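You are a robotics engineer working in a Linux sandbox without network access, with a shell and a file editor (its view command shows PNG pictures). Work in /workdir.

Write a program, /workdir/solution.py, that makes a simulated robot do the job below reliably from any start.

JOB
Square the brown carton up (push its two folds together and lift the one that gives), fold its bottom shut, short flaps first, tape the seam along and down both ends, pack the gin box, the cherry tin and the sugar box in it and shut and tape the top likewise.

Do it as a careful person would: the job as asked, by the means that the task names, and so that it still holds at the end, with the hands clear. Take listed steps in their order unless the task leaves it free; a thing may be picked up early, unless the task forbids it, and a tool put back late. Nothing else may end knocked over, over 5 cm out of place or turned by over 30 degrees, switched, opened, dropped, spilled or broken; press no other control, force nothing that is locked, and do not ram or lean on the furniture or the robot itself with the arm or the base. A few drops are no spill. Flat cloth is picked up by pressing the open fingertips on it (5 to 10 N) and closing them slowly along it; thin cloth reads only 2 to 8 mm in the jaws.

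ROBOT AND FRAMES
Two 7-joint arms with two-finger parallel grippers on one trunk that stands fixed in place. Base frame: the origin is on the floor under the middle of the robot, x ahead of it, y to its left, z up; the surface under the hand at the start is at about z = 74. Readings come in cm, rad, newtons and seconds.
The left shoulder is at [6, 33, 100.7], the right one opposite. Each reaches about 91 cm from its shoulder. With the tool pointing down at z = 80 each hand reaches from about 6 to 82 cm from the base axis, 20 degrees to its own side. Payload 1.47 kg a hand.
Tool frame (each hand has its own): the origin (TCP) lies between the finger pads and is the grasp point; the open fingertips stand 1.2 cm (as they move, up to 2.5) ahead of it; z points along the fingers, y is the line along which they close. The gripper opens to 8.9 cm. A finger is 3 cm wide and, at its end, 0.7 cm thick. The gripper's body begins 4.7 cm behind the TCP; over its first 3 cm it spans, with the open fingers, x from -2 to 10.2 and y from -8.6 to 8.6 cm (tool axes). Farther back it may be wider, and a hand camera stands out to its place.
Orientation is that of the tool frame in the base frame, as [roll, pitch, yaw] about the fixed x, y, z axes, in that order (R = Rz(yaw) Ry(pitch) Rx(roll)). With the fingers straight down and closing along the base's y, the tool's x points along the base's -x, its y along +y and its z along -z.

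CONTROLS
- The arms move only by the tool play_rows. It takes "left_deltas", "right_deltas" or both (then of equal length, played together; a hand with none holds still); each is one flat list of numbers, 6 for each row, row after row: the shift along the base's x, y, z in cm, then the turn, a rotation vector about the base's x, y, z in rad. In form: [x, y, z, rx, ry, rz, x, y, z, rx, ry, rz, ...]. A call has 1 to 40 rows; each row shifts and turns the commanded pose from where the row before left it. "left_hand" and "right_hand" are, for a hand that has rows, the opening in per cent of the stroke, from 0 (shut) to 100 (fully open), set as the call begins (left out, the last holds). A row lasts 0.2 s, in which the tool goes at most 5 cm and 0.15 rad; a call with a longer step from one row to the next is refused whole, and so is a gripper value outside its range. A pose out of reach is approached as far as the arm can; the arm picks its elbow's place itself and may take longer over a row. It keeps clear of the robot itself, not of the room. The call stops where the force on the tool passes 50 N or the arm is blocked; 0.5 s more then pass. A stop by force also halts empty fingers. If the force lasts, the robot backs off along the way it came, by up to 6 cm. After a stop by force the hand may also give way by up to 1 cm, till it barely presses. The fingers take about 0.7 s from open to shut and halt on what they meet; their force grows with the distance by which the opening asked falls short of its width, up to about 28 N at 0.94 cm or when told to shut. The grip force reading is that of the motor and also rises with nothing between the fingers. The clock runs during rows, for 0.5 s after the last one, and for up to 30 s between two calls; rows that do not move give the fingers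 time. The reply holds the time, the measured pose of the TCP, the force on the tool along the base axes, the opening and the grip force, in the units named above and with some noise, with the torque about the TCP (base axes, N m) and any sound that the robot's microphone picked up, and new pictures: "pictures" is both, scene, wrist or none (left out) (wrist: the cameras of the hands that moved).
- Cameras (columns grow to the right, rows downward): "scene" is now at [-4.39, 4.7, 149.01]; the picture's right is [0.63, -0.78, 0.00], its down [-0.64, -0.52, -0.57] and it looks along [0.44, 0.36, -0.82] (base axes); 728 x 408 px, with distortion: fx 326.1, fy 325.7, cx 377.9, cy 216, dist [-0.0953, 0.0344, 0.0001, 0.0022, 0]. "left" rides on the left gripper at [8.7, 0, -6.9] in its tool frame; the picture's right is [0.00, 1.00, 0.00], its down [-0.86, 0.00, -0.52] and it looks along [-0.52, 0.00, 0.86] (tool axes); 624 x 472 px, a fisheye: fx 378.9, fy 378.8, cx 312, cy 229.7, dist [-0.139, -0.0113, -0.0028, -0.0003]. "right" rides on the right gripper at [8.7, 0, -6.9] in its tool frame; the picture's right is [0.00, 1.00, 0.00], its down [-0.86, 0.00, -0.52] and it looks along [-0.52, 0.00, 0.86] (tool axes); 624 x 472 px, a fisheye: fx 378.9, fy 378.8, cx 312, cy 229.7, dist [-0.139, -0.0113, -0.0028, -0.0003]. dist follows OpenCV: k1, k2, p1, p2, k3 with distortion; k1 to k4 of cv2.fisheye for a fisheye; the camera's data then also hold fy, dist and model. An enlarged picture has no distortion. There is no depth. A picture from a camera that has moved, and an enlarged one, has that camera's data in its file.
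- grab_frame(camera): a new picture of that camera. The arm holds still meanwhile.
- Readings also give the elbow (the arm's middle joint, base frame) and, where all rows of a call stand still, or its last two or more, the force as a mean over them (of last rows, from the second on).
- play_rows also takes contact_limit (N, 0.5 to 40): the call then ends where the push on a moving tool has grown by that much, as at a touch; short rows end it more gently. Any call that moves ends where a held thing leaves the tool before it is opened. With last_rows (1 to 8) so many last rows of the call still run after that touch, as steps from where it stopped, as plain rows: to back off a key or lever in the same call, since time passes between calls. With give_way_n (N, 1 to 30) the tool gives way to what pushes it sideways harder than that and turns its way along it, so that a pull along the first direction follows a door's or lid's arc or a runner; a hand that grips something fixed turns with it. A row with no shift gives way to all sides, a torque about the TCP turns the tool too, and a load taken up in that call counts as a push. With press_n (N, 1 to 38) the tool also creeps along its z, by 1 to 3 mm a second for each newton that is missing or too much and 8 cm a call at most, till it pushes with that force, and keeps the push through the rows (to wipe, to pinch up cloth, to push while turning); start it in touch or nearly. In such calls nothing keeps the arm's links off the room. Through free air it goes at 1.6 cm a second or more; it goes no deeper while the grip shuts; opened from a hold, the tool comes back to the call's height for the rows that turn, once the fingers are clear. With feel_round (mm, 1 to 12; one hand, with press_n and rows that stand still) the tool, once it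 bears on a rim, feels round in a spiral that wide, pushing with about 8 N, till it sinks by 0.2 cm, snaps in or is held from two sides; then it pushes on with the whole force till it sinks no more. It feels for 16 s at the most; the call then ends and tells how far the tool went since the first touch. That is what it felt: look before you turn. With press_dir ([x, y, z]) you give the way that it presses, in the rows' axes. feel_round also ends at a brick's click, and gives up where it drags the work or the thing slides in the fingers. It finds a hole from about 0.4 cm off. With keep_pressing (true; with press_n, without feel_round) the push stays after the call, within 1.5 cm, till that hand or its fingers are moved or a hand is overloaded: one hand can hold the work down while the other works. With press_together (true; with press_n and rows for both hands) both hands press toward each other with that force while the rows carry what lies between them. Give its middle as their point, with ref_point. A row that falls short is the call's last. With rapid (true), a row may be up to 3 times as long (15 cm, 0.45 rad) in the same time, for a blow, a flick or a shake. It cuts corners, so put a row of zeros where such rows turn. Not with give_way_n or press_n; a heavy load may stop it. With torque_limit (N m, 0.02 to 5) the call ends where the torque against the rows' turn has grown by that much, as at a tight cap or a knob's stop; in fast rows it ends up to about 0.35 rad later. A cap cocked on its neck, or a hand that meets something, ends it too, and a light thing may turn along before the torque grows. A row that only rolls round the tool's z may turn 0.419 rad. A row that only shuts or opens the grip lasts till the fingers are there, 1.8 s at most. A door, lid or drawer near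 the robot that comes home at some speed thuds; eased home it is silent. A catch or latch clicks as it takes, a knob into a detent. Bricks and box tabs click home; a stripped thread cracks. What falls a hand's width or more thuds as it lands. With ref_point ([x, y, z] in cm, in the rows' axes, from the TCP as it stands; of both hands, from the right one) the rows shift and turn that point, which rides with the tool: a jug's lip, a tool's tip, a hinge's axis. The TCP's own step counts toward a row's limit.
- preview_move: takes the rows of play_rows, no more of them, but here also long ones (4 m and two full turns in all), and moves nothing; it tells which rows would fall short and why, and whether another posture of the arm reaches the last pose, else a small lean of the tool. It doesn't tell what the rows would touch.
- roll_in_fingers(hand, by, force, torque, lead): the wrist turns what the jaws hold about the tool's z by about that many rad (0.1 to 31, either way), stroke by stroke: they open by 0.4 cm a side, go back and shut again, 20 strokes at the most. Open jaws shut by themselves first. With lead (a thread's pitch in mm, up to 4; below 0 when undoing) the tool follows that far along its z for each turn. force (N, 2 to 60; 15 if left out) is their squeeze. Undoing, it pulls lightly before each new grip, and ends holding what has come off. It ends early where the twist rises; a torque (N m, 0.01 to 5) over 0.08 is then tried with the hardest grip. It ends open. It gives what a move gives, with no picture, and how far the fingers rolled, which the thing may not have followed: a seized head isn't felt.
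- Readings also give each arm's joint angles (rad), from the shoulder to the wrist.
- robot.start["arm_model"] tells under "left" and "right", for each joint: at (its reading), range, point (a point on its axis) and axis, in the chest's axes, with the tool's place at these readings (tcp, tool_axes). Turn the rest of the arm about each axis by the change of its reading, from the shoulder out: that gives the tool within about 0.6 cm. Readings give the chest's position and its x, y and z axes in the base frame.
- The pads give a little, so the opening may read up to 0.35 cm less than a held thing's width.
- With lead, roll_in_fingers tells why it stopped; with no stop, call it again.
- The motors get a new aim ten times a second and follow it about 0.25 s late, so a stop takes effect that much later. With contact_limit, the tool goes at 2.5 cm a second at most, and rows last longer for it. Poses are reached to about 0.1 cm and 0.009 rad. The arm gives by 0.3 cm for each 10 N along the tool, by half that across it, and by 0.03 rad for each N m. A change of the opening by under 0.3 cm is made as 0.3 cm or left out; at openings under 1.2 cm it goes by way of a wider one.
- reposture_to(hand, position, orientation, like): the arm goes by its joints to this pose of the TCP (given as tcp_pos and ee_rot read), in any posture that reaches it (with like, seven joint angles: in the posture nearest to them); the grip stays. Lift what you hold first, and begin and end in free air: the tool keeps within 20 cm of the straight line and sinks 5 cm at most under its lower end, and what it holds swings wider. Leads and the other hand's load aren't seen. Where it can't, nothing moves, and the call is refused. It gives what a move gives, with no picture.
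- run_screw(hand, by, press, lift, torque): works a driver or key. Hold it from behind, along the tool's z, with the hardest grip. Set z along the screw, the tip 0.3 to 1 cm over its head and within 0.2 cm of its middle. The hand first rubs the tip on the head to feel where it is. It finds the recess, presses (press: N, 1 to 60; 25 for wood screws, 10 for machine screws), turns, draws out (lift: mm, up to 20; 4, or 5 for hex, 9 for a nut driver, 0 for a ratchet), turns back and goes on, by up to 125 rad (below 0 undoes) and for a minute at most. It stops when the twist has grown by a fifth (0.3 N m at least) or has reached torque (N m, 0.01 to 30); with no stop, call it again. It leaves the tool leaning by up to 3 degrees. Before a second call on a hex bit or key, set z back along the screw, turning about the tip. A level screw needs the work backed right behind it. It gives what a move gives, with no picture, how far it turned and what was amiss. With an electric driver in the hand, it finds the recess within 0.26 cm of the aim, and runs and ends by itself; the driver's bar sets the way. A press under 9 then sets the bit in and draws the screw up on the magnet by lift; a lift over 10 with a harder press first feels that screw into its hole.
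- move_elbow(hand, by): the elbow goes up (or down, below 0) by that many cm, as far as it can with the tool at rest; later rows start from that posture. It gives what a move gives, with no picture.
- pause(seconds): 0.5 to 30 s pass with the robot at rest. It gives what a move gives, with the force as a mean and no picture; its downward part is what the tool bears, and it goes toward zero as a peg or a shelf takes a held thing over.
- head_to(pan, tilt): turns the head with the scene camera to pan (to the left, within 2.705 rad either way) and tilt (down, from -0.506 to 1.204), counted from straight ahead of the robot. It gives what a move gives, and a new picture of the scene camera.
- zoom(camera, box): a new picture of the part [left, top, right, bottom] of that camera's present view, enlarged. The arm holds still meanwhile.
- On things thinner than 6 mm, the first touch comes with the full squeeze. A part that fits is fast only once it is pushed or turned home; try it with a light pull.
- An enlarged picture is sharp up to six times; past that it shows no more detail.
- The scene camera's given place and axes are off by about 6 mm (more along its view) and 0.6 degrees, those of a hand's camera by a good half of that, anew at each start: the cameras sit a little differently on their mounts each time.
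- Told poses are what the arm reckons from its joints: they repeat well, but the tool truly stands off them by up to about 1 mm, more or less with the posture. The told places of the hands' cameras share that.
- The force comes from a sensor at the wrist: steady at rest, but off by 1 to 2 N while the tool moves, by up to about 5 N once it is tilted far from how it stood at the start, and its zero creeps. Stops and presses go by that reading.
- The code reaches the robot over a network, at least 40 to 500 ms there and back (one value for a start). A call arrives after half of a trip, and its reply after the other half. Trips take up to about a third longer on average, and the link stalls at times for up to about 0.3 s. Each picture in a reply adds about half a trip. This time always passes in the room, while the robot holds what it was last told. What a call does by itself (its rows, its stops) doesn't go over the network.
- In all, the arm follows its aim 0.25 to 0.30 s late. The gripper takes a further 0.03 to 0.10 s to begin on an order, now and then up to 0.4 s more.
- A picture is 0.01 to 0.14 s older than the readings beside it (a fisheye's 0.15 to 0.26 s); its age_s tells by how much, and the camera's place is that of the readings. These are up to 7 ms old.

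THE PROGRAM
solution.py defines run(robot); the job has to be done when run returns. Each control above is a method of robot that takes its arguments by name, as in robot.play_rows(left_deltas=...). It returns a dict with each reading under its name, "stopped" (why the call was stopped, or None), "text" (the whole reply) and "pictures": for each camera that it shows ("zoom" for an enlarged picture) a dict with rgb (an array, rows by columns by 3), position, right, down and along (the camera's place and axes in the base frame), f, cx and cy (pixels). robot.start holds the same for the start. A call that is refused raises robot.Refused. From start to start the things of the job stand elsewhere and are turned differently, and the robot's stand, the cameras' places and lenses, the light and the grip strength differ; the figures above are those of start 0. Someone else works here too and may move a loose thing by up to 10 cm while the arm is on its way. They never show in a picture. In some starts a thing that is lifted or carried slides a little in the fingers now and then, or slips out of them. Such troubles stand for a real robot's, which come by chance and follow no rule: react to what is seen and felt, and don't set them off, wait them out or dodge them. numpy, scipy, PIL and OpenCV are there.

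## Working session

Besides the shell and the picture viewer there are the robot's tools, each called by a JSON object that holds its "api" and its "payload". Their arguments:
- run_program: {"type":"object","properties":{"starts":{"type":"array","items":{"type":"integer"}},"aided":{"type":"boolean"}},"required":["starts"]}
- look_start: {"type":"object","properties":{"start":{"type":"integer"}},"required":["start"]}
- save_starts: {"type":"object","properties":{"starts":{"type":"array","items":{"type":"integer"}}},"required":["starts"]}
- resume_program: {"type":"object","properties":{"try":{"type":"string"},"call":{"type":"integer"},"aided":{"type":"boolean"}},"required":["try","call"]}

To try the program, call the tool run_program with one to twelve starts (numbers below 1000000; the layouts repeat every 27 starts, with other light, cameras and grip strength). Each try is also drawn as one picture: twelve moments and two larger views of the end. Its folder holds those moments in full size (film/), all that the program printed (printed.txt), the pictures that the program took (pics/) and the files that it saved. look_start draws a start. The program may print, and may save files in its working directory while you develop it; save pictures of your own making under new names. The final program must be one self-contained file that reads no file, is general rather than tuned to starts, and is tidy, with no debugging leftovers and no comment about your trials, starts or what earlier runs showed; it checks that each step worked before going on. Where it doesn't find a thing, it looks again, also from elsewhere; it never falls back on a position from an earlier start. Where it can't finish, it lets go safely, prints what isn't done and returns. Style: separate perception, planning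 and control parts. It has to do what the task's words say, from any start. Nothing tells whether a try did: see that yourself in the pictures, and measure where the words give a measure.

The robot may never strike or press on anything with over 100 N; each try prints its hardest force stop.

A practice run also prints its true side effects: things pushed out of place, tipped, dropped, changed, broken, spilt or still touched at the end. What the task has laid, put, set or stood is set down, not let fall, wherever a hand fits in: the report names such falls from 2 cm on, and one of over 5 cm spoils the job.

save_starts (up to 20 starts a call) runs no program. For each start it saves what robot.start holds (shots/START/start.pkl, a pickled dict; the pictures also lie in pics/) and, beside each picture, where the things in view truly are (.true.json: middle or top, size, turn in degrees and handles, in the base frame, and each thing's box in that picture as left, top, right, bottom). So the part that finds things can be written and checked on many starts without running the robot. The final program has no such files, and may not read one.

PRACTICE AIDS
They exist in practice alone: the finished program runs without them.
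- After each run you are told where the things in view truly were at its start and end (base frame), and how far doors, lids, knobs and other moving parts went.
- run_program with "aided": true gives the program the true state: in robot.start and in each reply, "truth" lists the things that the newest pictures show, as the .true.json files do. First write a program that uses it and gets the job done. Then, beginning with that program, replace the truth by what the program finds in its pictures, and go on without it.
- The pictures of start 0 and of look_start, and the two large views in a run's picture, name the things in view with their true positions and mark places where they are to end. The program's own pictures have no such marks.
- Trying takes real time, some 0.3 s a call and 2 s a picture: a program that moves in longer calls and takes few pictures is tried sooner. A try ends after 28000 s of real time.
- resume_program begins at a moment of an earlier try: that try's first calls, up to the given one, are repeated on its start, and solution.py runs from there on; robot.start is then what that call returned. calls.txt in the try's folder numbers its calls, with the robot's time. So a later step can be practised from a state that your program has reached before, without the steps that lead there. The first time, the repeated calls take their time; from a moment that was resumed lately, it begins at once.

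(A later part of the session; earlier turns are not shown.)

```bash
cd /workdir && sed -n 312,500p src/p5_job.py
```

```text
            hands.move(plan['lower'], step=0.5)
            show(hands, 'lower')
            if hands.squeeze(target.across, zero) < 3:
                raise Trouble('it has slipped from between the hands')
            hands.move(plan['release'], step=0.6)
            hands.move(plan['up'])
        except Trouble as trouble:
            print(f'While tipping the carton: {trouble}.')
            self.withdraw()
            self.confirm(after, target)
        else:
            self.shape, self.spot = after, target
            self.find_carton()

    def stand_up(self):
        self.look_round()
        self.tip(Carton(CROSSWISE, OPEN, OPEN), folding_target(self.room, bulks(self.things)))

    def bend_flaps(self, plan_for, dwell, flaps):
        """Both hands bend a pair of flaps at once."""
        hands = self.hands
        plan = plan_for(self.approach(plan_for, (0, 5, 10)))
        hands.ease(plan['down'], grip=dict(left=0, right=0))
        zero = hands.forces()
        hands.ease(plan['bend'], 25, step=0.9)
        show(hands, 'bent'); truth(hands)
        if min(hands.force(hand)[2] - zero[hand][2] for hand in HANDS) < 1.5:
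            raise Trouble('a flap was missed')
        hands.wait(dwell)
        hands.move(plan['back'], step=1.5)
        hands.move(plan['up'])
        self.shape = self.shape.with_flaps(flaps)

    def fold_short_flaps(self):
        """Bends them well past level, as far as the goods allow, since they spring back."""
        deepest = 112 if self.packed else 130
        self.bend_flaps(lambda pitch: plan_short_flaps(self.shape, self.spot, pitch, deepest), 4, SHORTS_FOLDED)

    def fold_long_flaps(self):
        self.bend_flaps(lambda pitch: plan_long_flaps(self.shape, self.spot, pitch), 0.5, FOLDED)

    def fold_long_flap(self, hand):
        """Folds one long flap of the full carton; under the first, the other hand holds the short flaps down."""
        hands, first = self.hands, hand == 'right'
        self.stand_back()

        def plan_for(pitch):
            plan = plan_long_flap(self.shape, self.spot, hand, pitch)
            return {**plan, 'pin': ways_of(plan_pin(self.shape, self.spot))} if first else plan
        pitch = self.approach(plan_for, (12, 20, 4))
        pin = plan_pin(self.shape, self.spot)
        if first:
            hands.move(pin['near'], grip=dict(left=STROKE))
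            hands.ease(pin['down'], 15)
            show(hands, 'pinned')
        hands.ease(plan_for(pitch)['down'], grip={hand: 0})
        zero = hands.forces()
        plan = plan_long_flap(self.shape, self.spot, hand, pitch, hands.press([hand], -Z, 11, 1.4)[hand] - 0.2)
        hands.ease(plan['bend'], 16, step=0.8)
        show(hands, 'bent'); truth(hands)
        if hands.force(hand)[2] - zero[hand][2] < 1.5:
            raise Trouble('a flap was missed')
        hands.wait(2)
        hands.move(plan['back'], step=1.5)
        hands.move(plan['up'])
        if first:
            hands.move(pin['up'])
        self.shape = self.shape.with_flaps(ONE_LONG_FOLDED if first else FOLDED)

    def turn(self, stance, target):
        """Turns the carton a quarter round by a long flap, into the stance."""
        hands = self.hands
        if self.shape.stance is not stance:
            self.shape = Carton(stance, self.shape.flaps, self.shape.other_flaps)
            self.spot = Spot(self.spot.x, self.spot.y, self.spot.yaw - 90)
        pitch = self.approach(lambda pitch: plan_turn(self.shape, self.spot, target, pitch), (0, 12, 24))
        plan = plan_turn(self.shape, self.spot, target, pitch)
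        hands.grip('right', 4)
        hands.ease(plan['down'])
        if not 0.15 < hands.grip('right', 0) < 0.8:
            raise Trouble('the flap is not between the fingers')
        self.spot = self.spot.toward(target, 0.5)
        hands.move(plan['turn'], step=1.5, turn_step=0.1, carrying=True)
        show(hands, 'turned')
        hands.grip('right', 3)
        hands.move(plan['up'])
        self.spot = target
        self.find_carton()
        if self.spot.distance(target) > 3 or abs(self.spot.yaw - target.yaw) > 10:
            raise Trouble('the carton has not turned with the hand')

    def taping_place(self):
        self.look_round()
        shut = Carton(LENGTHWISE, SHUT, self.shape.other_flaps)

        def plan_for(spot):
            return {**plan_tape(shut, spot), 'hold': ways_of(plan_hold(shut, spot, 18))}
        return self.choose(plan_for, tape_targets(self.room, self.things))

    def turn_for_taping(self):
        self.turn(LENGTHWISE, self.taping_place())

    def turn_for_folding(self):
        self.turn(CROSSWISE, folding_target(self.room, bulks(self.things)))

    # ---- taping

    def gun_seat(self):
        """How far off its planned place in the hand the tape gun is seen."""
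        place, tool = self.hands.pose('right')
        axes = tool @ GRASP_AXES.T
        return hub_offset(self.eyes.wrist('right'), place - axes @ GRASP, axes)

    def clear_of_carton(self, poses, opening=5.5):
        return min(clearance(hand_points(pose, opening), self.obstacles()[1:]) for pose in poses) > 0.5

    def can_take_gun(self):
        """Whether the tape gun lies so that the hand can take it up for work."""
        gun, home = self.things[GUN], self.gun_home
        plan = plan_gun(gun, self.room)
        return (abs(wrap(gun.yaw)) < 45 and gun.y > home.y - 7 and self.clear_of_carton(plan['down']['right'])
                and self.hands.margin(ways_of(plan)) > 0)

    def hoist_gun(self, stance):
        """Lifts the tape gun by the end of its handle, so that it hangs from the fingers."""
        hands, plan_for = self.hands, partial(plan_hoist, stance, self.things[GUN])
        pitches = (25, 0, -20, -35) if stance is UPTURNED else (25, 0, -10)    # the camera has to clear the roll
        pitches = [pitch for pitch in pitches if self.clear_of_carton(ways_of(plan_for(pitch))['right'])]
        plan = plan_for(self.choose(plan_for, pitches or [0]))
        if not pitches or hands.margin(ways_of(plan)) < 0:
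            self.gun_misses += 2
            raise Trouble('there is no getting at the handle of the tape gun')
        log('hoist', self.things[GUN])
        self.swing('right', ways_of(plan)['right'])
        hands.grip('right', 5.5)
        self.gun_misses += 1
        hands.ease(plan['near'], 4)
        hands.ease(plan['down'], 4, step=0.4)
        hands.take('right', GUN, HANGING)
        hands.move(plan['up'], step=2)
        self.gun_misses = 0
        show(hands, 'hoisted'); snap(self)

    def lay_gun_out(self):
        """Lays the hanging tape gun down right side up: in its own place, or as much nearer as the hand needs."""
        hands, home = self.hands, self.gun_home
        places = [Spot(x, home.y, home.yaw) for x in np.arange(home.x, self.room.front + 1, -4)] or [home]
        target = self.things[GUN] = self.choose(plan_lay_out, places, enough=1)
        self.swing('right', ways_of(plan_lay_out(target))['right'])
        hands.wait(1)
        hang = np.degrees(np.arcsin(np.clip(hands.torque('right') @ target.across / GUN_MOMENT, -0.7, 0.7)))
        log('lay out', target, hang, hands.torque('right')); snap(self)
        plan = plan_lay_out(target, hang)
        hands.move(plan['near'], step=2.5, turn_step=0.1, rest=3)
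        show(hands, 'slanted'); log(hands.torque('right')); snap(self)
        if hands.move(plan['stand'], step=0.25, contact_limit=3):
            raise Trouble('the tape gun does not reach down to the table')
        show(hands, 'stood')
        plan = plan_lay_out(target, hang, plan['near']['right'][-1][0][2] - 3 - hands.aim['right'][0][2])
        hands.ease(plan['lay'], 30)
        show(hands, 'lying'); snap(self)
        self.set_gun_down(plan['down'])
        hands.move(plan['up'])
        snap(self)

    def shove_gun(self, stance):
        """Slides the tape gun out into the open, where it comes to lie flat; it may be leaning on something."""
        hands, gun, home = self.hands, self.things[GUN], self.gun_home
        if gun.world((ROLL[0], 0, 0))[1] < home.y - 16:
            raise Trouble('the tape gun lies among other things')
        plan_for = partial(plan_shove, gun, shove_way(stance, gun, home, self.room, self.obstacles()[1:]))
        slants = [(lean, pitch) for lean in (8, 25, 40) for pitch in (0, 20, 35)]
        slants = [slant for slant in slants if self.clear_of_carton(plan_for(*slant)['down']['right'], 0)] or slants[6:]
        plan = plan_for(*self.choose(lambda slant: plan_for(*slant), slants))
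        log('shove', gun, plan_for.args[1], slants[0]); snap(self)
        self.swing('right', ways_of(plan)['right'])
        hands.grip('right', 0)
        hands.ease(plan['near'], 4)
        if hands.move(plan['down'], contact_limit=3):
            raise Trouble('the tape gun is not under the fingers')
        with suppress(Trouble):    # it may topple from under the fingers
            hands.drag(plan['slide'], 8)
        show(hands, 'shoved'); snap(self)
        self.withdraw()

    def set_gun_right(self, stance):
        """Lays the tape gun so that the hand can take it up for work."""
        if stance is ON_SIDE or stance is ROLL_ALONE or self.gun_misses > 1:
            self.gun_misses = min(self.gun_misses, 1)
```

```bash
cd /workdir && cat src/p4_control.py
```

```text
# ================================================================ control

class Hands:
    """Moves the two hands and keeps track of the poses that they are told to hold."""

    def __init__(self, robot):
        self.robot, self.reply = robot, robot.start
        self.arms = {hand: Arm(robot.start, hand) for hand in HANDS}
        self.aim = {hand: self.pose(hand) for hand in HANDS}
        self.room = Room(front=20.0, left=max(45.0, self.pose('left')[0][1] + 10.5), leaflet=Spot(62, 15, 0))
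        self.held, self.shut, self.sounds = dict.fromkeys(HANDS), dict.fromkeys(HANDS, False), ''

    def pose(self, hand):
        return (np.array(self.reply[hand + '_tcp_pos'], float),
                Rotation.from_euler('xyz', self.reply[hand + '_ee_rot']).as_matrix())

    def force(self, hand):
        return np.array(self.reply[hand + '_wrist_force'], float)

    def torque(self, hand):
        return np.array(self.reply[hand + '_ft_torque'], float)

    def forces(self):
        return {hand: self.force(hand) for hand in HANDS}

    def squeeze(self, across, zero):
        """The lesser of the forces with which the two hands push toward each other."""
        return min((self.force(hand) - zero[hand]) @ across * SIDES[hand] for hand in HANDS)

    def width(self, hand):
        return self.reply[hand + '_gripper_width']

    def joints(self, hand):
        return np.array(self.reply[hand + '_joint angles'], float)

    def balls(self, hands=HANDS, wider=1.0):
        """Balls that hold the arms as they stand."""
        groups = [group for hand in hands for group in self.arms[hand].balls(self.joints(hand)[None])]
        centres, radii = zip(*groups)
        return Balls(np.concatenate(centres, 1)[0], np.hstack(radii) + wider)

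    def note(self, hand, name, load=LIGHT_LOAD):
        """Notes what the hand holds from now on."""
        self.held[hand], self.arms[hand].load = name, load

    def load(self, hand):
        return self.arms[hand].load

    def fits(self, hand, name, slack=0.0):
        least, most = GRIPS[name]
        return least - slack < self.width(hand) < most + slack

    def holds(self, hand):
        """The name of what the hand holds, unless that has slipped out."""
        if self.held[hand] and not self.fits(hand, self.held[hand], 0.4):
            self.note(hand, None)
        return self.held[hand]

    def heard(self, sound):
        """Whether the sound came since this was last asked."""
        sounds, self.sounds = self.sounds, ''
        return sound in sounds

    def call(self, control, **arguments):
        try:
            self.reply = getattr(self.robot, control)(**arguments)
        except self.robot.Refused as refusal:
            raise Refusal(f'a move was refused: {refusal}')
        self.sounds += ' '.join(line for line in self.reply['text'].split('\n') if 'heard' in line)

    def wait(self, seconds):
        self.call('pause', seconds=seconds)

    def rows(self, ways, step, turn_step):
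        """Cuts the ways into rows, as many for one hand as for the other; and gives the leg that each row is in."""
        now, rows, legs = dict(self.aim), {hand: [] for hand in ways}, []
        for leg, poses in enumerate(zip(*ways.values())):
            deltas = {hand: np.r_[pose[0] - now[hand][0], rotvec(pose[1] @ now[hand][1].T)]
                      for hand, pose in zip(ways, poses)}
            count = max(max(np.linalg.norm(d[:3]) / step, np.linalg.norm(d[3:]) / turn_step) for d in deltas.values())
            count = max(1, int(np.ceil(count - 1e-6)))
            legs += [leg] * count
            for hand, pose in zip(ways, poses):
                rows[hand] += [deltas[hand] / count] * count
                now[hand] = pose
        return rows, legs

    def move(self, ways, step=3.0, turn_step=0.14, rest=0, grip=None, carrying=False, **options):
        """The hands go through their lists of poses in step. False if a touch ended the move."""
        for hand, way in ways.items():
            if self.arms[hand].would_touch(self.joints(hand), [self.aim[hand]] + way, fixtures(self.room)):
                raise Trouble(f'the {hand} arm has no room for its next move')
        rows, legs = self.rows(ways, step, turn_step)
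        rows = {hand: np.array(r + [np.zeros(6)] * rest) for hand, r in rows.items()}
        for hand, width in (grip or {}).items():
            options[hand + '_hand'], self.shut[hand] = float(np.clip(width / STROKE * 100, 0, 100)), width == 0
        for first in range(0, len(legs) + rest, 40):
            part = {hand + '_deltas': r[first:first + 40].ravel().round(5).tolist() for hand, r in rows.items()}
            self.call('play_rows', **part, **options)
            stopped = self.reply['stopped'] or ('out of reach' if 'commanded pose' in self.reply['text'] else None)
            if not stopped:
                continue
            self.aim = {hand: self.pose(hand) for hand in HANDS}
            log('STOP', self.reply['stopped'] or self.reply['text'][-400:]); show(self, 'at')
            if 'as much as was asked' in stopped:
                return False
            parted = re.search(r'row (\d+) \((\w+) hand\): the held thing left', stopped)
            if not parted or carrying or self.held[parted[2]]:
                raise Trouble(f'a move did not get to its end: {stopped}')
            # The fingers have only parted from card that they were pressing on.
            leg = legs[min(first + int(parted[1]), len(legs)) - 1]
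            return self.move({hand: way[leg:] for hand, way in ways.items()}, step, turn_step, rest, **options)
        if any(gap(self.pose(hand), way[-1])[0] > 3.5 for hand, way in ways.items()):
            self.aim = {hand: self.pose(hand) for hand in HANDS}
            log('SOUND short', self.reply['text'], options); show(self, 'at')
            raise Trouble('a move has ended short')
        self.aim.update({hand: way[-1] for hand, way in ways.items()})
        return True

    def ease(self, ways, limit=8, slack=0.5, **options):
        """Goes slowly, and no further than to something that is in the way; that may lie slack from the end."""
        if not self.move(ways, contact_limit=limit, **options):
            if max(gap(self.aim[hand], way[-1])[0] for hand, way in ways.items()) > slack:
                raise Trouble('something is in the way of a hand')

    def grip(self, hand, width):
        """Opens or shuts the fingers where they are; gives the opening that they reach."""
        self.move({hand: [self.aim[hand]]}, grip={hand: width}, rest=4)
        return self.width(hand)

    def take(self, hand, name, load=LIGHT_LOAD):
        """Shuts the fingers on the named thing; opens them again if it is not between them."""
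        opening = self.width(hand)
        self.note(hand, name, load)
        self.grip(hand, 0)
        if not self.fits(hand, name):
            log('missed with', self.width(hand))
            self.release(hand, opening)
            raise Trouble(f'the {name} is not between the fingers')

    def release(self, hand, width):
        self.grip(hand, width)
        self.note(hand, None)

    def press(self, hands, way, force, reach, zero=None):
        """Steps along the way till each hand pushes with the force; gives how far each went."""
        zero, gone = zero or self.forces(), dict.fromkeys(hands, 0.0)
        while True:
            missing = {hand: force + (self.force(hand) - zero[hand]) @ way for hand in hands}
            steps = {hand: min(lack / 28, 0.3) if lack > 1.5 else 0.0 for hand, lack in missing.items()}
            if not any(steps.values()):
                return gone
            gone = {hand: gone[hand] + steps[hand] for hand in hands}
            if max(gone.values()) > reach:
                raise Trouble('there was nothing to press on')
            self.move({hand: [shifted(self.aim[hand], way * steps[hand])] for hand in hands})

    def drag(self, ways, force):
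        """Presses down with the force and goes along the level ways."""
        zero = self.forces()
        for poses in zip(*ways.values()):
            self.press(ways, -Z, force, 2.0, zero)
            self.move({hand: [(at_height(place, self.aim[hand][0][2]), tool)]
                       for hand, (place, tool) in zip(ways, poses)}, step=1.2)
            show(self, 'drag')

    def margin(self, ways):
        """The least free room (cm) that the arms have on the ways, each in its best posture."""
        return min(self.arms[hand].best_posture(way, self.room)[0] for hand, way in ways.items())

    def in_reach(self, hand, way):
        """Whether the robot says that the arm, as it stands, gets along the way in straight lines."""
        rows = self.rows({hand: way}, np.inf, np.inf)[0][hand]
        return 'every row is in reach' in self.robot.preview_move(**{hand + '_deltas': np.ravel(rows).tolist()})['text']

    def can_follow(self, hand, way):
        """Whether the arm, as it stands, can follow the way with room to spare."""
        margin = self.arms[hand].follow(self.joints(hand)[None], [self.aim[hand]] + way, self.room)[0][0]
        return margin > -0.5 and self.in_reach(hand, way)

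    def reposture(self, hand, pose, **options):
        self.call('reposture_to', hand=hand, position=pose[0].tolist(),
                  orientation=Rotation.from_matrix(pose[1]).as_euler('xyz').tolist(), **options)
        self.aim[hand] = self.pose(hand)
        if self.reply['stopped']:
            raise Trouble(f'a move did not get to its end: {self.reply["stopped"]}')

    def take_posture(self, hand, pose, posture, obstacles):
        """Goes by the joints to the pose, in the posture. If the robot finds no way to that, the hand goes straight
        to the pose; failing that, in a posture of the robot's choice."""
        arm = self.arms[hand]
        try:
            for station in arm.stations(self.joints(hand), posture):
                self.reposture(hand, arm.pose(station), like=station.tolist())
            self.reposture(hand, pose, like=posture.tolist())
        except Refusal:
            log('The posture was refused', hand, self.joints(hand), posture)
            straight = not arm.would_touch(self.joints(hand), [self.aim[hand], pose], fixtures(self.room) + obstacles)
            if straight and self.in_reach(hand, [pose]):
                self.move({hand: [pose]}, turn_step=0.1)
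            else:
                log('The robot chooses')
                self.reposture(hand, pose)

    def swing(self, hand, way, obstacles):
        """Goes by the joints to the way's first pose, in a posture from which the whole way can be followed."""
        obstacles = obstacles + [self.balls([other for other in HANDS if other != hand], -2)]
        route = plan_route(self.arms[hand], self.aim[hand], self.joints(hand), way, self.room, obstacles, STOPS[hand])
        for swing in route:
            swung(hand, swing.margin, swing.posture, len(route))
            if swing.margin < -3:
                raise Trouble(f'the {hand} arm has no posture for its next move')
            if gap(swing.start, self.aim[hand])[0] > 0.3:
                self.move({hand: [swing.start]}, step=4)
            self.take_posture(hand, swing.end, swing.posture, obstacles)
        if gap(self.aim[hand], way[0])[0] > 0.3:
            self.move({hand: way[:1]}, step=4)


class Roller:
    """Rolls the tape gun along marks with their forces, and learns from these how far off the roller is."""

    def __init__(self, hands, weights):
        self.hands, self.error = hands, np.zeros(3)
        self.weights = weights    # (the gun's axes, the force read in free air) for two leans

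    def force(self, axes):
        (first, first_force), (last, last_force) = self.weights
        share = (axes[2, 1] - first[2, 1]) / (last[2, 1] - first[2, 1])
        return self.hands.force('right') - first_force - (last_force - first_force) * share

    def run(self, marks, rest=0):
        self.hands.move(dict(right=[mark.pressing(self.error) for mark in marks]), step=0.8, turn_step=0.06, rest=rest)
        rolled(self, marks[-1])

    def feel(self, marks):
        """Stops at each mark till the roller presses as it should. False if it never did at one of them."""
        return all([any(self.adjust(mark) for _ in range(8)) for mark in marks])

    def adjust(self, mark):
        self.run([mark], rest=3)
        force = self.force(mark.axes)
        lack = mark.force - force @ mark.normal
        on_edge = abs(force @ np.cross(mark.normal, mark.axes[:, 2])) > 3
        off = 0.4 if on_edge else -0.7 * lack * (mark.normal @ gun_give(mark.axes) @ mark.normal)
        self.error = np.clip(self.error + mark.normal * off, -1.8, 1.8)
        return not on_edge and -0.4 * mark.force < lack < 0.15 * mark.force

    def climb(self, marks):
        """Goes up round an edge; there the direction of the force tells how high the roller is."""
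        for mark in marks:
            for _ in range(4):
                self.run([mark], rest=3)
                force = self.force(mark.axes)
                too_high = ROLLER_RADIUS * (unit(force) - mark.normal)[2] if np.linalg.norm(force) > 2.5 else 0.4
                self.error[2] -= 0.7 * too_high
                if abs(too_high) < 0.25:
                    break
```

```bash
cd /workdir && grep -n "^def \|^class \|^[A-Z_]* = " src/p3_plan.py && cat dev/exp_drop.py
```

```text
4:STROKE = 8.9
5:SIDES = {'left': 1, 'right': -1}
6:PARK = {'left': (np.array([23.0, 32.0, 116.0]), frame(-Z, heading(-15))),
8:STOPS = {hand: [PARK[hand], shifted(PARK[hand], X * 14 - Y * 14 * side), shifted(PARK[hand], X * 24 - Y * 8 * side)]
12:def ways_of(plan):
17:def both(pose, values):
22:def ahead(width):
27:def hand_points(pose, width):
39:def pointing(spot, hand, lean, pitch):
44:def outward(spot, hand, lean, pitch):
48:def touch(point, tool, width=0.0, x=0.0, y=0.0):
53:def stand(point, tool, width=0.0, y=0.0):
58:def raised(pose, rise, top):
65:class Swing:
73:def plan_swing(arm, pose, now, way, room, obstacles):
87:def plan_route(arm, pose, now, way, room, obstacles, stops):
101:def lifted(pose, top):
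107:def relieved(pose, force):
113:def look_pose(points, room, bearing_of_camera, obstacles):
119:def plan_slide(spot, target, pitch):
130:def plan_square(shape, spot, pitch, sink=0.0):
163:def squeezed(angle):
168:def pushed(first, angle):
173:def squared_spot(shape, spot):
177:def plan_tip(shape, spot, target, pitch, angle):
193:CLAMP = 5.0
196:def on_flap(shape, spot, hand, angle, radius, lift):
203:def flap_stages(pose, angles, back):
210:def plan_short_flaps(shape, spot, pitch, deepest):
217:def plan_long_flaps(shape, spot, pitch):
226:def plan_pin(shape, spot):
234:def plan_long_flap(shape, spot, hand, pitch, sink=0.0):
246:def plan_turn(shape, spot, target, pitch):
257:def plan_hold(shape, spot, pitch):
271:GUN_LOAD = Load([((centre - GRASP) @ GRASP_AXES, radius)
276:def gun_axes(spot, lean):
282:def gun_give(axes):
287:def gun_pose(roller, axes):
294:class Mark:
308:def seam_track(shape, spot):
329:def plan_gun(gun, room):
340:PIVOT = 1.7                                     # how far ahead of the TCP a pinched thing turns
341:GUN_MOMENT = 0.64                               # N m, of the gun's weight about that place
342:HANGING = Load([], -Z, hanging=((17, 6), (26, 4)))
345:def hoisted(place, camera_side):
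349:def plan_hoist(stance, gun, pitch):
359:def plan_lay_out(target, hang=0.0, sunk=0.0):
376:def plan_shove(gun, way, lean, pitch):
387:def shove_way(stance, gun, home, room, obstacles):
403:EXITS = (12, 50), (25, 50), (0, 62), (0, 39)
406:def plan_tape(shape, spot, way_out=EXITS[0]):
421:def best_way(arm, pose, now, ways, then, room):
430:def hand_at_gun(gun):
434:def tape_targets(room, things):
443:def footprint(along, across):
447:def flat_target(spot, room, obstacles):
467:HOLDS = {'gin box': (-1.4, 0), 'cherry tin': (0, 22), 'sugar box': (1.5, 0)}
470:SLOTS = {'gin box': (-0.9, 0.7, 228), 'cherry tin': (-7.75, 2.25, -36), 'sugar box': (6.6, -2.6, 135)}
471:MIRRORS = (-1, 1), (-1, -1), (1, 1), (1, -1)    # the ways round in which it can lie
473:GRIPS = {GUN: (1.9, 2.5), **{name: (height - 0.5, width + 0.5) for name, (_, width, height) in GOODS.items()}}
474:REACHES = {None: 3, GUN: 20, **dict.fromkeys(GOODS, 5)}
478:def hold_pose(name, spot, height=0.0):
485:def grasps(name, spot, obstacles, needed):
493:def plan_pick(name, grasp):
499:def slot(name, spot, mirror):
505:def plan_place(name, spot, mirror):
516:def plan_drag(name, spot, target, lean, pitch):
529:def drag_targets(name, spot, room, obstacles):
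544:def clear_target(x, y, half, obstacles):
550:def folding_target(room, obstacles):
554:def packing_target(room, obstacles):
def EXP(job):
    job.park(); hands=job.hands; rng=np.random.default_rng(int(job.gun_home.x*1000))
    def drop(): hands.move({'right':[hands.aim['right']]},grip=dict(right=5.5),rest=6) if True else 0
    for k in range(3):
        print('== drop',k); job.stand_back()
        try:
            if k==1: job.hover_over_gun(); job.hoist_gun(RIGHT_SIDE_UP)
            else:
                job.take_gun()
                if k==2: hands.move(dict(right=[between(hands.aim['right'],plan_tape(job.shape,job.spot)['slanted']['right'][0],rng.uniform(0.2,0.6))]),step=2.5,turn_step=0.1)
            drop()
        except Trouble as t: print('While dropping',t)
        hands.note('right',None); job.withdraw(); snap(job); print('== rescue',k,hands.reply['time_s'])
        job.achieve(job.return_gun); job.park(); snap(job); print('The gun is back',k,hands.reply['time_s'])
```

```bash
cd /workdir && sed -n 1,118p src/p3_plan.py && sed -n 266,432p src/p3_plan.py
```

```text
# ================================================================ planning: poses of the hands
# A plan is a dict of stages, in their order; a stage gives each hand that moves in it a list of poses.

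STROKE = 8.9
SIDES = {'left': 1, 'right': -1}
PARK = {'left': (np.array([23.0, 32.0, 116.0]), frame(-Z, heading(-15))),
        'right': (np.array([23.0, -33.0, 116.0]), frame(-Z, heading(15)))}
STOPS = {hand: [PARK[hand], shifted(PARK[hand], X * 14 - Y * 14 * side), shifted(PARK[hand], X * 24 - Y * 8 * side)]
         for hand, side in SIDES.items()}


def ways_of(plan):
    return {hand: [pose for stage in plan.values() for pose in stage.get(hand, ())]
            for hand in HANDS if any(hand in stage for stage in plan.values())}


def both(pose, values):
    """A stage in which each hand goes through pose(hand, value)."""
    return {hand: [pose(hand, value) for value in values] for hand in HANDS}


def ahead(width):
    """How far the fingertips stand ahead of the TCP."""
    return np.sqrt(30.25 - (width / 2 - 0.87) ** 2) - 3


def hand_points(pose, width):
    """Corners of the fingers, knuckles, body and camera."""
    knuckle = [np.interp(width, (0, 3.5, 6.3, 8.9), v) for v in ((5.1, 6.7, 7.8, 8.6), (-4, -4.7, -5.6, -6.8))]
    parts = [block((4.6, 10.2, 0), (0, 0, -4.7)), block((7.4, 8.4, 0), (0, 0, -15.5)),
             block((2.3, 3.4, 3.7), (-4.65, 0, -10.15)), block((3.3, 3.6, 3.2), (8.95, 0, -8.1))]
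    for side in (1, -1):
        parts += [block((breadth, 1.3, 3), (0, side * (width / 2 + 0.65), ahead(width) - 2.4)) for breadth in (1, 3)]
        parts += [block((3, 0.6, 0), (0, side * (width / 2 + 0.3), ahead(width))),
                  block((1.4, 0, 0), (0, side * knuckle[0], knuckle[1]))]
    return pose[0] + np.vstack(parts) @ pose[1].T


def pointing(spot, hand, lean, pitch):
    """Where the fingers point: down, pitched forward, with the hand leaning out to its own side."""
    return (spot.along * sin(pitch) - Z * cos(pitch)) * cos(lean) - spot.across * SIDES[hand] * sin(lean)


def outward(spot, hand, lean, pitch):
    return frame(pointing(spot, hand, lean, pitch), spot.across * SIDES[hand])


def touch(point, tool, width=0.0, x=0.0, y=0.0):
    """The pose that has the fingertips' place (x, y) at the point."""
    return point - tool @ (x, y, ahead(width)), tool


def stand(point, tool, width=0.0, y=0.0):
    """The pose that has the fingertips' lower edge at the point's height."""
    return touch(point + Z * 1.5 * abs(tool[2, 0]), tool, width, y=y)


def raised(pose, rise, top):
    """The pose raised by up to rise, toward having the fingers at the height top, and drawn in if it is far out."""
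    by = np.clip(top - hand_points(pose, 4)[:, 2].min(), 0, rise)
    return shifted(pose, (Z - X * np.interp(pose[0][0], (48, 58), (0, 0.4))) * by)


@dataclass
class Swing:
    """A move by the joints, from the start pose to the end pose in the posture; margin is the room that it leaves."""
    margin: float
    start: tuple
    end: tuple
    posture: np.ndarray


def plan_swing(arm, pose, now, way, room, obstacles):
    """A swing to the start of the way: straight there if that is clear of the obstacles, else higher up."""
    top, options = TABLE + max(bulk.top for bulk in obstacles) + 6, []
    for rise in (0, 8, 16):
        start, end = raised(pose, rise, top), raised(way[0], rise, top)
        on_rise, q = arm.follow(now[None], [pose, start], room)
        on_way, on_swing, posture = arm.best_posture([end] + way, room, q[0], obstacles)
        lost = max(0.0, min(arm.margin(now[None], room)[0], 1) - on_rise[0]) if rise else 0.0
        options.append(Swing(min(on_way + 1, on_swing - lost), start, end, posture))
        if options[-1].margin > min(2.0, on_way):
            break
    return max(options, key=lambda swing: swing.margin)


def plan_route(arm, pose, now, way, room, obstacles, stops):
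    """One swing to the start of the way or, if that leaves more room, two by way of one of the stops."""
    route = [plan_swing(arm, pose, now, way, room, obstacles)]
    for stop in stops:
        least = min(swing.margin for swing in route)
        if least > 1:
            break
        out = plan_swing(arm, pose, now, [stop], room, obstacles)
        back = plan_swing(arm, stop, out.posture, way, room, obstacles)
        if min(out.margin, back.margin) > least + 0.7:
            route = [out, back]
    return route


def lifted(pose, top):
    """The pose raised till the fingers are at the height top: straight up, unless it is near the end of its reach."""
    rise = max(0.0, top - hand_points(pose, 4)[:, 2].min())
    return shifted(pose, (Z - X * np.interp(pose[0][0], (68, 76), (0, 0.7))) * rise)


def relieved(pose, force):
    """The pose moved a little away from what pushes on it from the side."""
    push = at_height(force, 0)
    return shifted(pose, unit(push) * 2 if np.linalg.norm(push) > 5 else 0)


def look_pose(points, room, bearing_of_camera, obstacles):
    x, y, _ = np.mean(points, 0)
    height = max(29, 10 + max(bulk.top for bulk in obstacles))
    return np.array([np.clip(x, 35, 55), min(y, room.left - 16), TABLE + height]), frame(-Z, heading(bearing_of_camera))


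    return dict(over=dict(left=[seam(9, 6)]), down=dict(left=[seam(5.5, 6), seam(2, 6)]), shut=dict(left=[seam(0, 4)]),
                lift=dict(left=[seam(3, 4)]), aside=dict(left=[side(3), side(0.6)]), up=dict(left=[side(8)]))


GRASP, GRASP_AXES = np.array([4.4, 0, -0.2]), frame((1, 0, -1), (1, 0, 1))    # the hand, from the gun's handle
GUN_LOAD = Load([((centre - GRASP) @ GRASP_AXES, radius)
                 for centre, radius in (((13, 2.6, 0), 5.5), ((22, -2.5, 0), 3.5))], Z @ GRASP_AXES)
ROLLER, ROLLER_RADIUS = np.array([23.6, -3.3, -0.25]), 1.1    # once the gun has settled in the fingers


def gun_axes(spot, lean):
    """The gun nose down over the seam, with its handle leaning toward the robot."""
    nose = spot.along * sin(lean) - Z * cos(lean)
    return np.column_stack([nose, np.cross(nose, spot.across), -spot.across])


def gun_give(axes):
    """How far the roller gives way (cm) for each newton on it."""
    return axes @ np.diag([0.03, 0.22, 0.22]) @ axes.T


def gun_pose(roller, axes):
    """The hand's pose that has the roller at its place; a leaning gun sags under its own weight."""
    sag = -0.7 * axes[2, 1] * axes[:, 1]
    return roller - sag + axes @ (GRASP - ROLLER), axes @ GRASP_AXES


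@dataclass
class Mark:
    """A place on the roller's way: the card's point and normal, the gun's axes and how hard it presses."""
    point: np.ndarray
    normal: np.ndarray
    axes: np.ndarray
    force: float

    def hovering(self, off, by=np.zeros(3)):
        return gun_pose(self.point + self.normal * (ROLLER_RADIUS + off) + by, self.axes)

    def pressing(self, error):
        return self.hovering(0, error - gun_give(self.axes) @ self.normal * self.force)


def seam_track(shape, spot):
    """The roller's way up the far wall, along the seam and down the near wall, where the gun tilts to cut."""
    end = LONG + SKIN
    tail = 4.8    # the roller has to stop short of the wall's middle

    def mark(along, depth, slope, lean, force):
        return Mark(spot.world((along, 0, shape.top - depth)), spot.along * cos(slope) + Z * sin(slope),
                    gun_axes(spot, lean), force)
    return dict(far_wall=[mark(end, depth, 0, 7, force) for depth, force in ((tail, 5.5), (3, 5.1), (0.9, 4.7))],
                far_edge=[mark(end - 0.15, 0.3, 30, 8, 4.7), mark(end - 0.25, 0.15, 60, 10, 5)],
                start=[mark(end - 0.6, 0, 90, 12, 6), mark(9.5, 0, 90, 12, 8), mark(6.5, 0, 90, 12, 8)],
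                seam=[mark(3, 0, 90, 20, 6), mark(-2, 0, 90, 32, 5.5), mark(-7, 0, 90, 44, 5.5),
                      mark(1 - end, 0, 90, 50, 5.5)],
                near_edge=[mark(0.6 - end, 0, 105, 50, 5), mark(-0.15 - end, 0.6, 110, 50, 4.5),
                           mark(-0.1 - end, 0.75, 135, 50, 4.5), mark(-0.6 - end, 0.4, 180, 50, 0),
                           mark(-0.3 - end, 1.2, 180, 50, 0)],
                near_wall=[mark(-end, depth, 180, 50, 5) for depth in (1.2, 2.4, 3.7, tail)],
                cut=[mark(-end, tail - 0.2, 180, lean, 3.2) for lean in (45, 42, 39, 36, 33)]
                + [mark(-end, 4.4, 180, lean, 4.3) for lean in (42, 37, 32, 28)])


def plan_gun(gun, room):
    """The right hand takes the tape gun up, coming down well behind its roll; or lays it down."""
    def stage(*heights, behind=0.0):
        axes = np.column_stack([gun.along, gun.across, Z]) @ GRASP_AXES
        return dict(right=[(gun.world(GRASP + (-behind, 0, 2.9 + height)), axes) for height in heights])
    high = shifted(stage(22)['right'][0], X * min(0, room.back - 20 - gun.world(GRASP)[0]))
    return dict(over=dict(right=[high] + stage(10)['right']), near=stage(6, behind=0.9),
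                behind=stage(1.2, behind=0.9), down=stage(0.7), up=dict(right=stage(3, 10)['right'] + [high]))


PINCH, NOSE = np.array([-2.6, 0, 2.9]), 27.4    # a place near the handle's end, and how far the nose is from it
PIVOT = 1.7                                     # how far ahead of the TCP a pinched thing turns
GUN_MOMENT = 0.64                               # N m, of the gun's weight about that place
HANGING = Load([], -Z, hanging=((17, 6), (26, 4)))


def hoisted(place, camera_side):
    return np.array([min(place[0], 60), place[1], TABLE + NOSE + 10]), frame(-Z, camera_side)


def plan_hoist(stance, gun, pitch):
    """The right hand pinches the tape gun's handle from above and lifts it. The gun pivots between the fingers
    till it hangs nose down, with its right side toward the camera."""
    place, camera_side = gun.world(PINCH), gun.along * stance.axes[2, 2]
    pose = backed((place, frame(pointing(gun, 'right', 0, pitch), camera_side)), PIVOT)
    stages = dict(over=[shifted(pose, Z * 20)], near=[shifted(pose, Z * 9)], down=[pose],
                  up=[shifted(pose, Z * 12), hoisted(place, camera_side)])
    return {name: dict(right=way) for name, way in stages.items()}


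def plan_lay_out(target, hang=0.0, sunk=0.0):
    """The right hand stands the hanging tape gun on its nose, slanted forward, and lays it down about that.
    With the fingers straight down, the nose hangs forward by the angle hang.
    The hand may have sunk further than planned before the nose met the table."""
    nose, first = target.world(X * (PINCH[0] + NOSE)), max(hang - 6, 2)

    def pose(slant, height=0.0):
        pitch = np.interp(slant, (first + 20, 70), (max(15 - hang, 24), np.interp(target.x, (42, 56), (12, 30))))
        height -= np.interp(cos(slant), (cos(80), cos(first)), (0, sunk))
        place = nose + (Z * cos(slant) - target.along * sin(slant)) * NOSE + Z * height
        return backed((place, frame(pointing(target, 'right', 0, pitch), target.along)), PIVOT)
    stages = dict(over=[hoisted(target.world(X * 8), target.along)], near=[pose(first, 7), pose(first, 3)],
                  stand=[pose(first, -13)], lay=[pose(slant) for slant in np.linspace(first, 80, 11)[1:]],
                  down=[pose(84)], up=[pose(84, 12)])
    return {name: dict(right=way) for name, way in stages.items()}


def plan_shove(gun, way, lean, pitch):
    """The right hand presses on the tape gun's head, however high that is, and slides it along the way."""
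    tool = frame(pointing(Spot(0, 0, 0), 'right', lean, pitch), -Y)

    def pose(share, height):
        return stand(gun.world((ROLL[0], 0, height)) + way * share, tool)
    stages = dict(over=[shifted(pose(0, 22), X * min(0, 55 - gun.x))], near=[pose(0, 14)], down=[pose(0, 4)],
                  slide=[pose(share, 5.5) for share in np.linspace(0, 1, 2 + int(np.linalg.norm(way) / 2))[1:]])
    return {name: dict(right=poses) for name, poses in stages.items()}


def shove_way(stance, gun, home, room, obstacles):
    """A way that takes the tape gun clear of the obstacles and toward the free side of its own place, within reach.
    If it stands on its side, one that topples it."""
    line = gun.world([PINCH, ROLL * X, PINCH + X * NOSE])
    target, free_now = home.world((ROLL[0], 4, 0)) - X * max(0, home.x - 50), clearance(line, obstacles)

    def worth(way):
        ends, scrape = line + way, clearance(line + way / 2, obstacles) - min(free_now, 3)
        outside = min(ends[:, 1].min() - home.y + 11, ends[1:, 0].min() - room.front - 3, 72 - ends[:2, 0].max(), 0)
        return min(clearance(ends, obstacles), 9) + 2 * min(scrape, outside) - 0.3 * np.linalg.norm(ends[1] - target)
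    if stance is ON_SIDE:
        return max((gun.across * 9, gun.across * -9), key=worth)
    return max((heading(angle) * length for angle in range(0, 360, 20) for length in range(4, 21, 4)), key=worth)


# Ways for the gun to leave the carton: how far it goes back over the seam before it turns aside, and at what lean.
EXITS = (12, 50), (25, 50), (0, 62), (0, 39)


def plan_tape(shape, spot, way_out=EXITS[0]):
    """The right hand carries the tape gun over the carton, from beside it and back to there."""
    track, (back, lean) = seam_track(shape, spot), way_out
    first, last = track['far_wall'][0], track['cut'][2]
    beside = first.point - first.normal * 3 - spot.across * 15 + Z * 12
    slanted = gun_pose(beside, track['near_wall'][0].axes)
    over_seam = gun_pose(last.point + spot.along * (back - 3.6) + Z * 11.5, gun_axes(spot, lean))
    main_marks = track['start'][0], *track['seam'][::3], track['near_wall'][-1], last
    stages = dict(slanted=[slanted], upright=[gun_pose(beside, first.axes)],
                  above=[first.hovering(2, Z * 8)], enter=[first.hovering(1.5, Z * 4), first.hovering(1.0)],
                  tape=[mark.hovering(0) for mark in main_marks],
                  leave=[last.hovering(2.5), last.hovering(2.5, Z * 11), over_seam, slanted])
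    return {name: dict(right=way) for name, way in stages.items()}


def best_way(arm, pose, now, ways, then, room):
    """That one of the ways which leaves the arm room, and a plain posture, for going on along the way then."""
    def worth(way):
        margin, last = arm.follow(now[None], [pose] + way + then, room)
        log('exit', margin, last)
        return min(margin[0], 3) - 4 * max(abs(last[0, 2]), 0.6)
    return max(ways, key=worth)


def hand_at_gun(gun):
    return Bulk(Spot(*gun.world((-3, 0, 0))[:2], gun.yaw), (12, 6.5), 30)
```

```bash
cd /workdir && awk '/== drop 0/{f=1} f' runs/083_start14/log.txt | cut -c1-230 | grep -v "^swing\|^choose\|TRUE MOVE" | sed -n 1,70p
```

```text
== drop 0
carton (58.8 -0.8 -15.1) -> (58.8 -1.0 -16.5) q0.90 h0.00 k0.98 
  repo 110 right [ 0.04 -0.94 -0.01  2.18 -0.02  1.9  -0.24] -> [-0.19  0.4   0.37  2.3   0.14 -0.32 -0.29] off 0.05 max 2.22 dt 4.7 clear 5.4 []
sight tape gun (61.7 -24.8 13.6) (61.6 -24.8 13.5) 0.9 0.04
gripped t 244.4 | l [23.02, 31.99, 116.02] F[0.3, 0.0, 0.1] w0.0 | r [65.85, -23.76, 76.87] F[0.0, 0.0, 3.6] w2.19
SOUND 126 heard: thud
  repo 130 right [-0.45  0.02  0.62  2.2   0.25  0.14 -0.3 ] -> [-0.03 -0.94  0.01  2.18  0.01  1.9  -0.28] off 0.01 max 1.75 dt 3.0 clear 6.4 []
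  gun None
== rescue 0 259.2
  repo 132 right [-0.03 -0.94  0.01  2.18  0.01  1.9  -0.28] -> [-0.23  0.4   0.44  2.3   0.25 -0.32 -0.4 ] off 0.06 max 2.21 dt 4.9 clear 5.5 []
sight tape gun (61.6 -24.8 13.5) (56.7 -24.3 15.2) 0.08 0.09
  repo 135 right [-0.23  0.4   0.44  2.3   0.25 -0.32 -0.4 ] -> [-0.21 -0.94  0.08  2.17  0.07  1.91 -0.41] off 0.01 max 2.22 dt 4.2 clear 5.6 []
find tape gun (56.5 -25.2 -141.1) 0.74 upturned 
hoist (56.5 -25.2 -141.1)
  repo 137 right [-0.21 -0.94  0.08  2.17  0.07  1.91 -0.41] -> [ 0.24  0.62  0.05  1.11 -0.2   1.82 -0.4 ] off 0.03 max 1.56 dt 5.1 clear 1.0 []
hoisted t 295.0 | l [23.03, 31.99, 116.01] F[0.2, -0.4, 0.4] w2.01 | r [58.62, -23.47, 111.43] F[0.2, 0.1, -4.5] w2.19
  gun ([65.0, -20.5, 112.4], 39.0, 153, [[57.4, -24.3, 108.2]])
  repo 144 right [ 0.12  0.23  0.08  1.33 -0.02  1.58 -0.49] -> [ 0.15  0.29  0.04  1.25 -0.01  1.6  -0.05] off 0.04 max 0.44 dt 2.9 clear 6.2 []
lay out (57.7 -24.8 13.6) 34.99 [0.01 0.38 0.02]
  gun ([67.0, -22.9, 112.3], 14.0, 154, [[58.5, -23.2, 108.2]])
slanted t 303.0 | l [23.03, 31.99, 116.01] F[0.1, -0.2, 0.3] w2.01 | r [68.16, -22.17, 102.49] F[0.1, 0.4, -3.8] w2.19
[-0.04  0.32  0.  ]
  gun ([74.2, -22.4, 106.2], 14.0, 130, [[68.0, -22.1, 99.0]])
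Beginning a step anew: the tape gun does not reach down to the table.
Traceback (most recent call last):
  File "solution.py", line 2099, in set_gun_right
    self.lay_gun_out()
    ~~~~~~~~~~~~~~~~^^
  File "solution.py", line 2060, in lay_gun_out
    raise Trouble('the tape gun does not reach down to the table')
<run_path>.Trouble: the tape gun does not reach down to the table

TROUBLE t 317.9 | l [23.03, 31.99, 116.01] F[0.2, -0.2, 0.3] w2.01 | r [68.14, -22.18, 86.55] F[0.3, 0.8, -4.0] w2.19
  # TROUBLE bB=49 bW=92 fB=48 lB=90 rB=90 rW=88 | ([55.3, -8.1, 87.1], -18.0, 90)
  repo 154 right [ 0.13  0.25  0.05  1.19  0.01  1.28 -0.06] -> [ 0.14  0.29  0.05  1.25 -0.02  1.6  -0.04] off 0.05 max 0.32 dt 2.2 clear 3.6 []
lay out (57.7 -24.8 13.6) 40.22 [0.02 0.43 0.02]
  gun ([67.2, -22.9, 111.6], 13.0, 159, [[58.3, -23.2, 108.3]])
slanted t 341.4 | l [23.03, 31.99, 116.01] F[-0.2, -0.2, 0.0] w2.01 | r [66.13, -22.65, 101.12] F[0.1, 0.4, -4.1] w2.19
[-0.04  0.32  0.  ]
  gun ([72.6, -22.8, 104.2], 13.0, 135, [[65.8, -22.6, 97.6]])
Beginning a step anew: the tape gun does not reach down to the table.
Traceback (most recent call last):
  File "solution.py", line 2225, in put_gun_back
    return self.lay_gun_out()
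           ~~~~~~~~~~~~~~~~^^
  File "solution.py", line 2060, in lay_gun_out
    raise Trouble('the tape gun does not reach down to the table')
<run_path>.Trouble: the tape gun does not reach down to the table

TROUBLE t 356.4 | l [23.04, 31.99, 116.01] F[-0.2, -0.4, 0.0] w2.01 | r [66.13, -22.66, 85.2] F[0.0, 0.5, -4.2] w2.19
  # TROUBLE bB=49 bW=92 fB=48 lB=90 rB=90 rW=88 | ([55.3, -8.1, 87.1], -18.0, 90)
  repo 164 right [ 0.15  0.19  0.    1.27  0.03  1.26 -0.08] -> [ 0.18  0.29  0.01  1.25 -0.    1.6  -0.05] off 0.01 max 0.35 dt 2.4 clear 4.4 []
lay out (57.7 -24.8 13.6) 37.11 [-0.03  0.39  0.02]
  gun ([67.2, -22.9, 111.6], 13.0, 159, [[58.3, -23.2, 108.3]])
slanted t 380.5 | l [23.03, 31.99, 116.01] F[0.3, -0.5, 0.2] w2.01 | r [67.38, -22.45, 101.98] F[0.3, 0.6, -4.3] w2.19
[-0.07  0.34 -0.01]
  gun ([73.9, -22.5, 105.1], 13.0, 135, [[67.1, -22.4, 98.4]])
Beginning a step anew: the tape gun does not reach down to the table.
Traceback (most recent call last):
  File "solution.py", line 2225, in put_gun_back
    return self.lay_gun_out()
           ~~~~~~~~~~~~~~~~^^
  File "solution.py", line 2060, in lay_gun_out
    raise Trouble('the tape gun does not reach down to the table')
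<run_path>.Trouble: the tape gun does not reach down to the table

TROUBLE t 395.4 | l [23.04, 31.99, 116.01] F[0.2, -0.5, 0.2] w2.01 | r [67.41, -22.42, 86.04] F[0.1, 0.4, -4.0] w2.19
  # TROUBLE bB=49 bW=92 fB=48 lB=90 rB=90 rW=88 | ([55.3, -8.1, 87.1], -18.0, 90)
  repo 174 right [ 0.14  0.24  0.02  1.22  0.03  1.26 -0.08] -> [ 0.16  0.29  0.03  1.25 -0.01  1.6  -0.05] off 0.02 max 0.34 dt 2.3 clear 3.9 []
lay out (57.7 -24.8 13.6) 40.18 [-0.02  0.42  0.02]
```

```bash
cd /workdir && ls runs/083_start14/ && ls runs/083_start14/* | head -60 && grep -n "def snap" -A12 src/dbg.py
```

```text
calls.txt
ck0.pkl
ck1.pkl
ck2.pkl
ck3.pkl
ck4.pkl
ck5.pkl
film
film.png
log.txt
pics
printed.txt
solution.py
runs/083_start14/calls.txt
runs/083_start14/ck0.pkl
runs/083_start14/ck1.pkl
runs/083_start14/ck2.pkl
runs/083_start14/ck3.pkl
runs/083_start14/ck4.pkl
runs/083_start14/ck5.pkl
runs/083_start14/film.png
runs/083_start14/log.txt
runs/083_start14/printed.txt
runs/083_start14/solution.py

runs/083_start14/film:
00_0s.png
01_41s.png
02_82s.png
03_138s.png
04_210s.png
05_295s.png
06_357s.png
07_396s.png
08_454s.png
09_511s.png
10_571s.png
11_634s.png

runs/083_start14/pics:
000_left.json
000_left.png
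000_right.json
000_right.png
000_scene.json
000_scene.png
004_scene.json
004_scene.png
005_scene.json
005_scene.png
006_zoom.json
006_zoom.png
010_left.json
010_left.png
014_left.json
014_left.png
019_right.json
019_right.png
023_right.json
023_right.png
026_scene.json
026_scene.png
027_zoom.json
027_zoom.png
028_scene.json
028_scene.png
029_zoom.json
029_zoom.png
033_zoom.json
033_zoom.png
049_zoom.json
049_zoom.png
050_zoom.json
64:def snap(job):
65-    t=_T(job.eyes.robot.grab_frame(camera='scene')).get('red tape gun'); print('  gun',t and (t['centre'],t['yaw'],t['tilt'],t['handles']))
66-def troubled(job):
67-    print(traceback.format_exc(limit=-2,chain=False)); show(job.hands,'TROUBLE'); truth(job.hands,'TROUBLE')
68-AIDED=[False]; FRESH=0
69-class Proxy:
70-    def __init__(s,robot,n): s.r=robot; s.n=n; s.start=s.last=robot.start; s.Refused=robot.Refused; AIDED[0]='truth' in robot.start; s.seen={}; s.job=None; s.quiet=set()
71-    def __getattr__(s,k):
72-        f=getattr(s.r,k)
73-        def g(**kw):
74-            s.n+=1; before=s.job.hands.reply; s.last=r=f(**kw)
75-            if k=='reposture_to':
76-                hd=kw['hand']; q0=np.array(before[hd+'_joint angles']); q1=np.array(r[hd+'_joint angles']); a=s.job.hands.arms[hd]
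```

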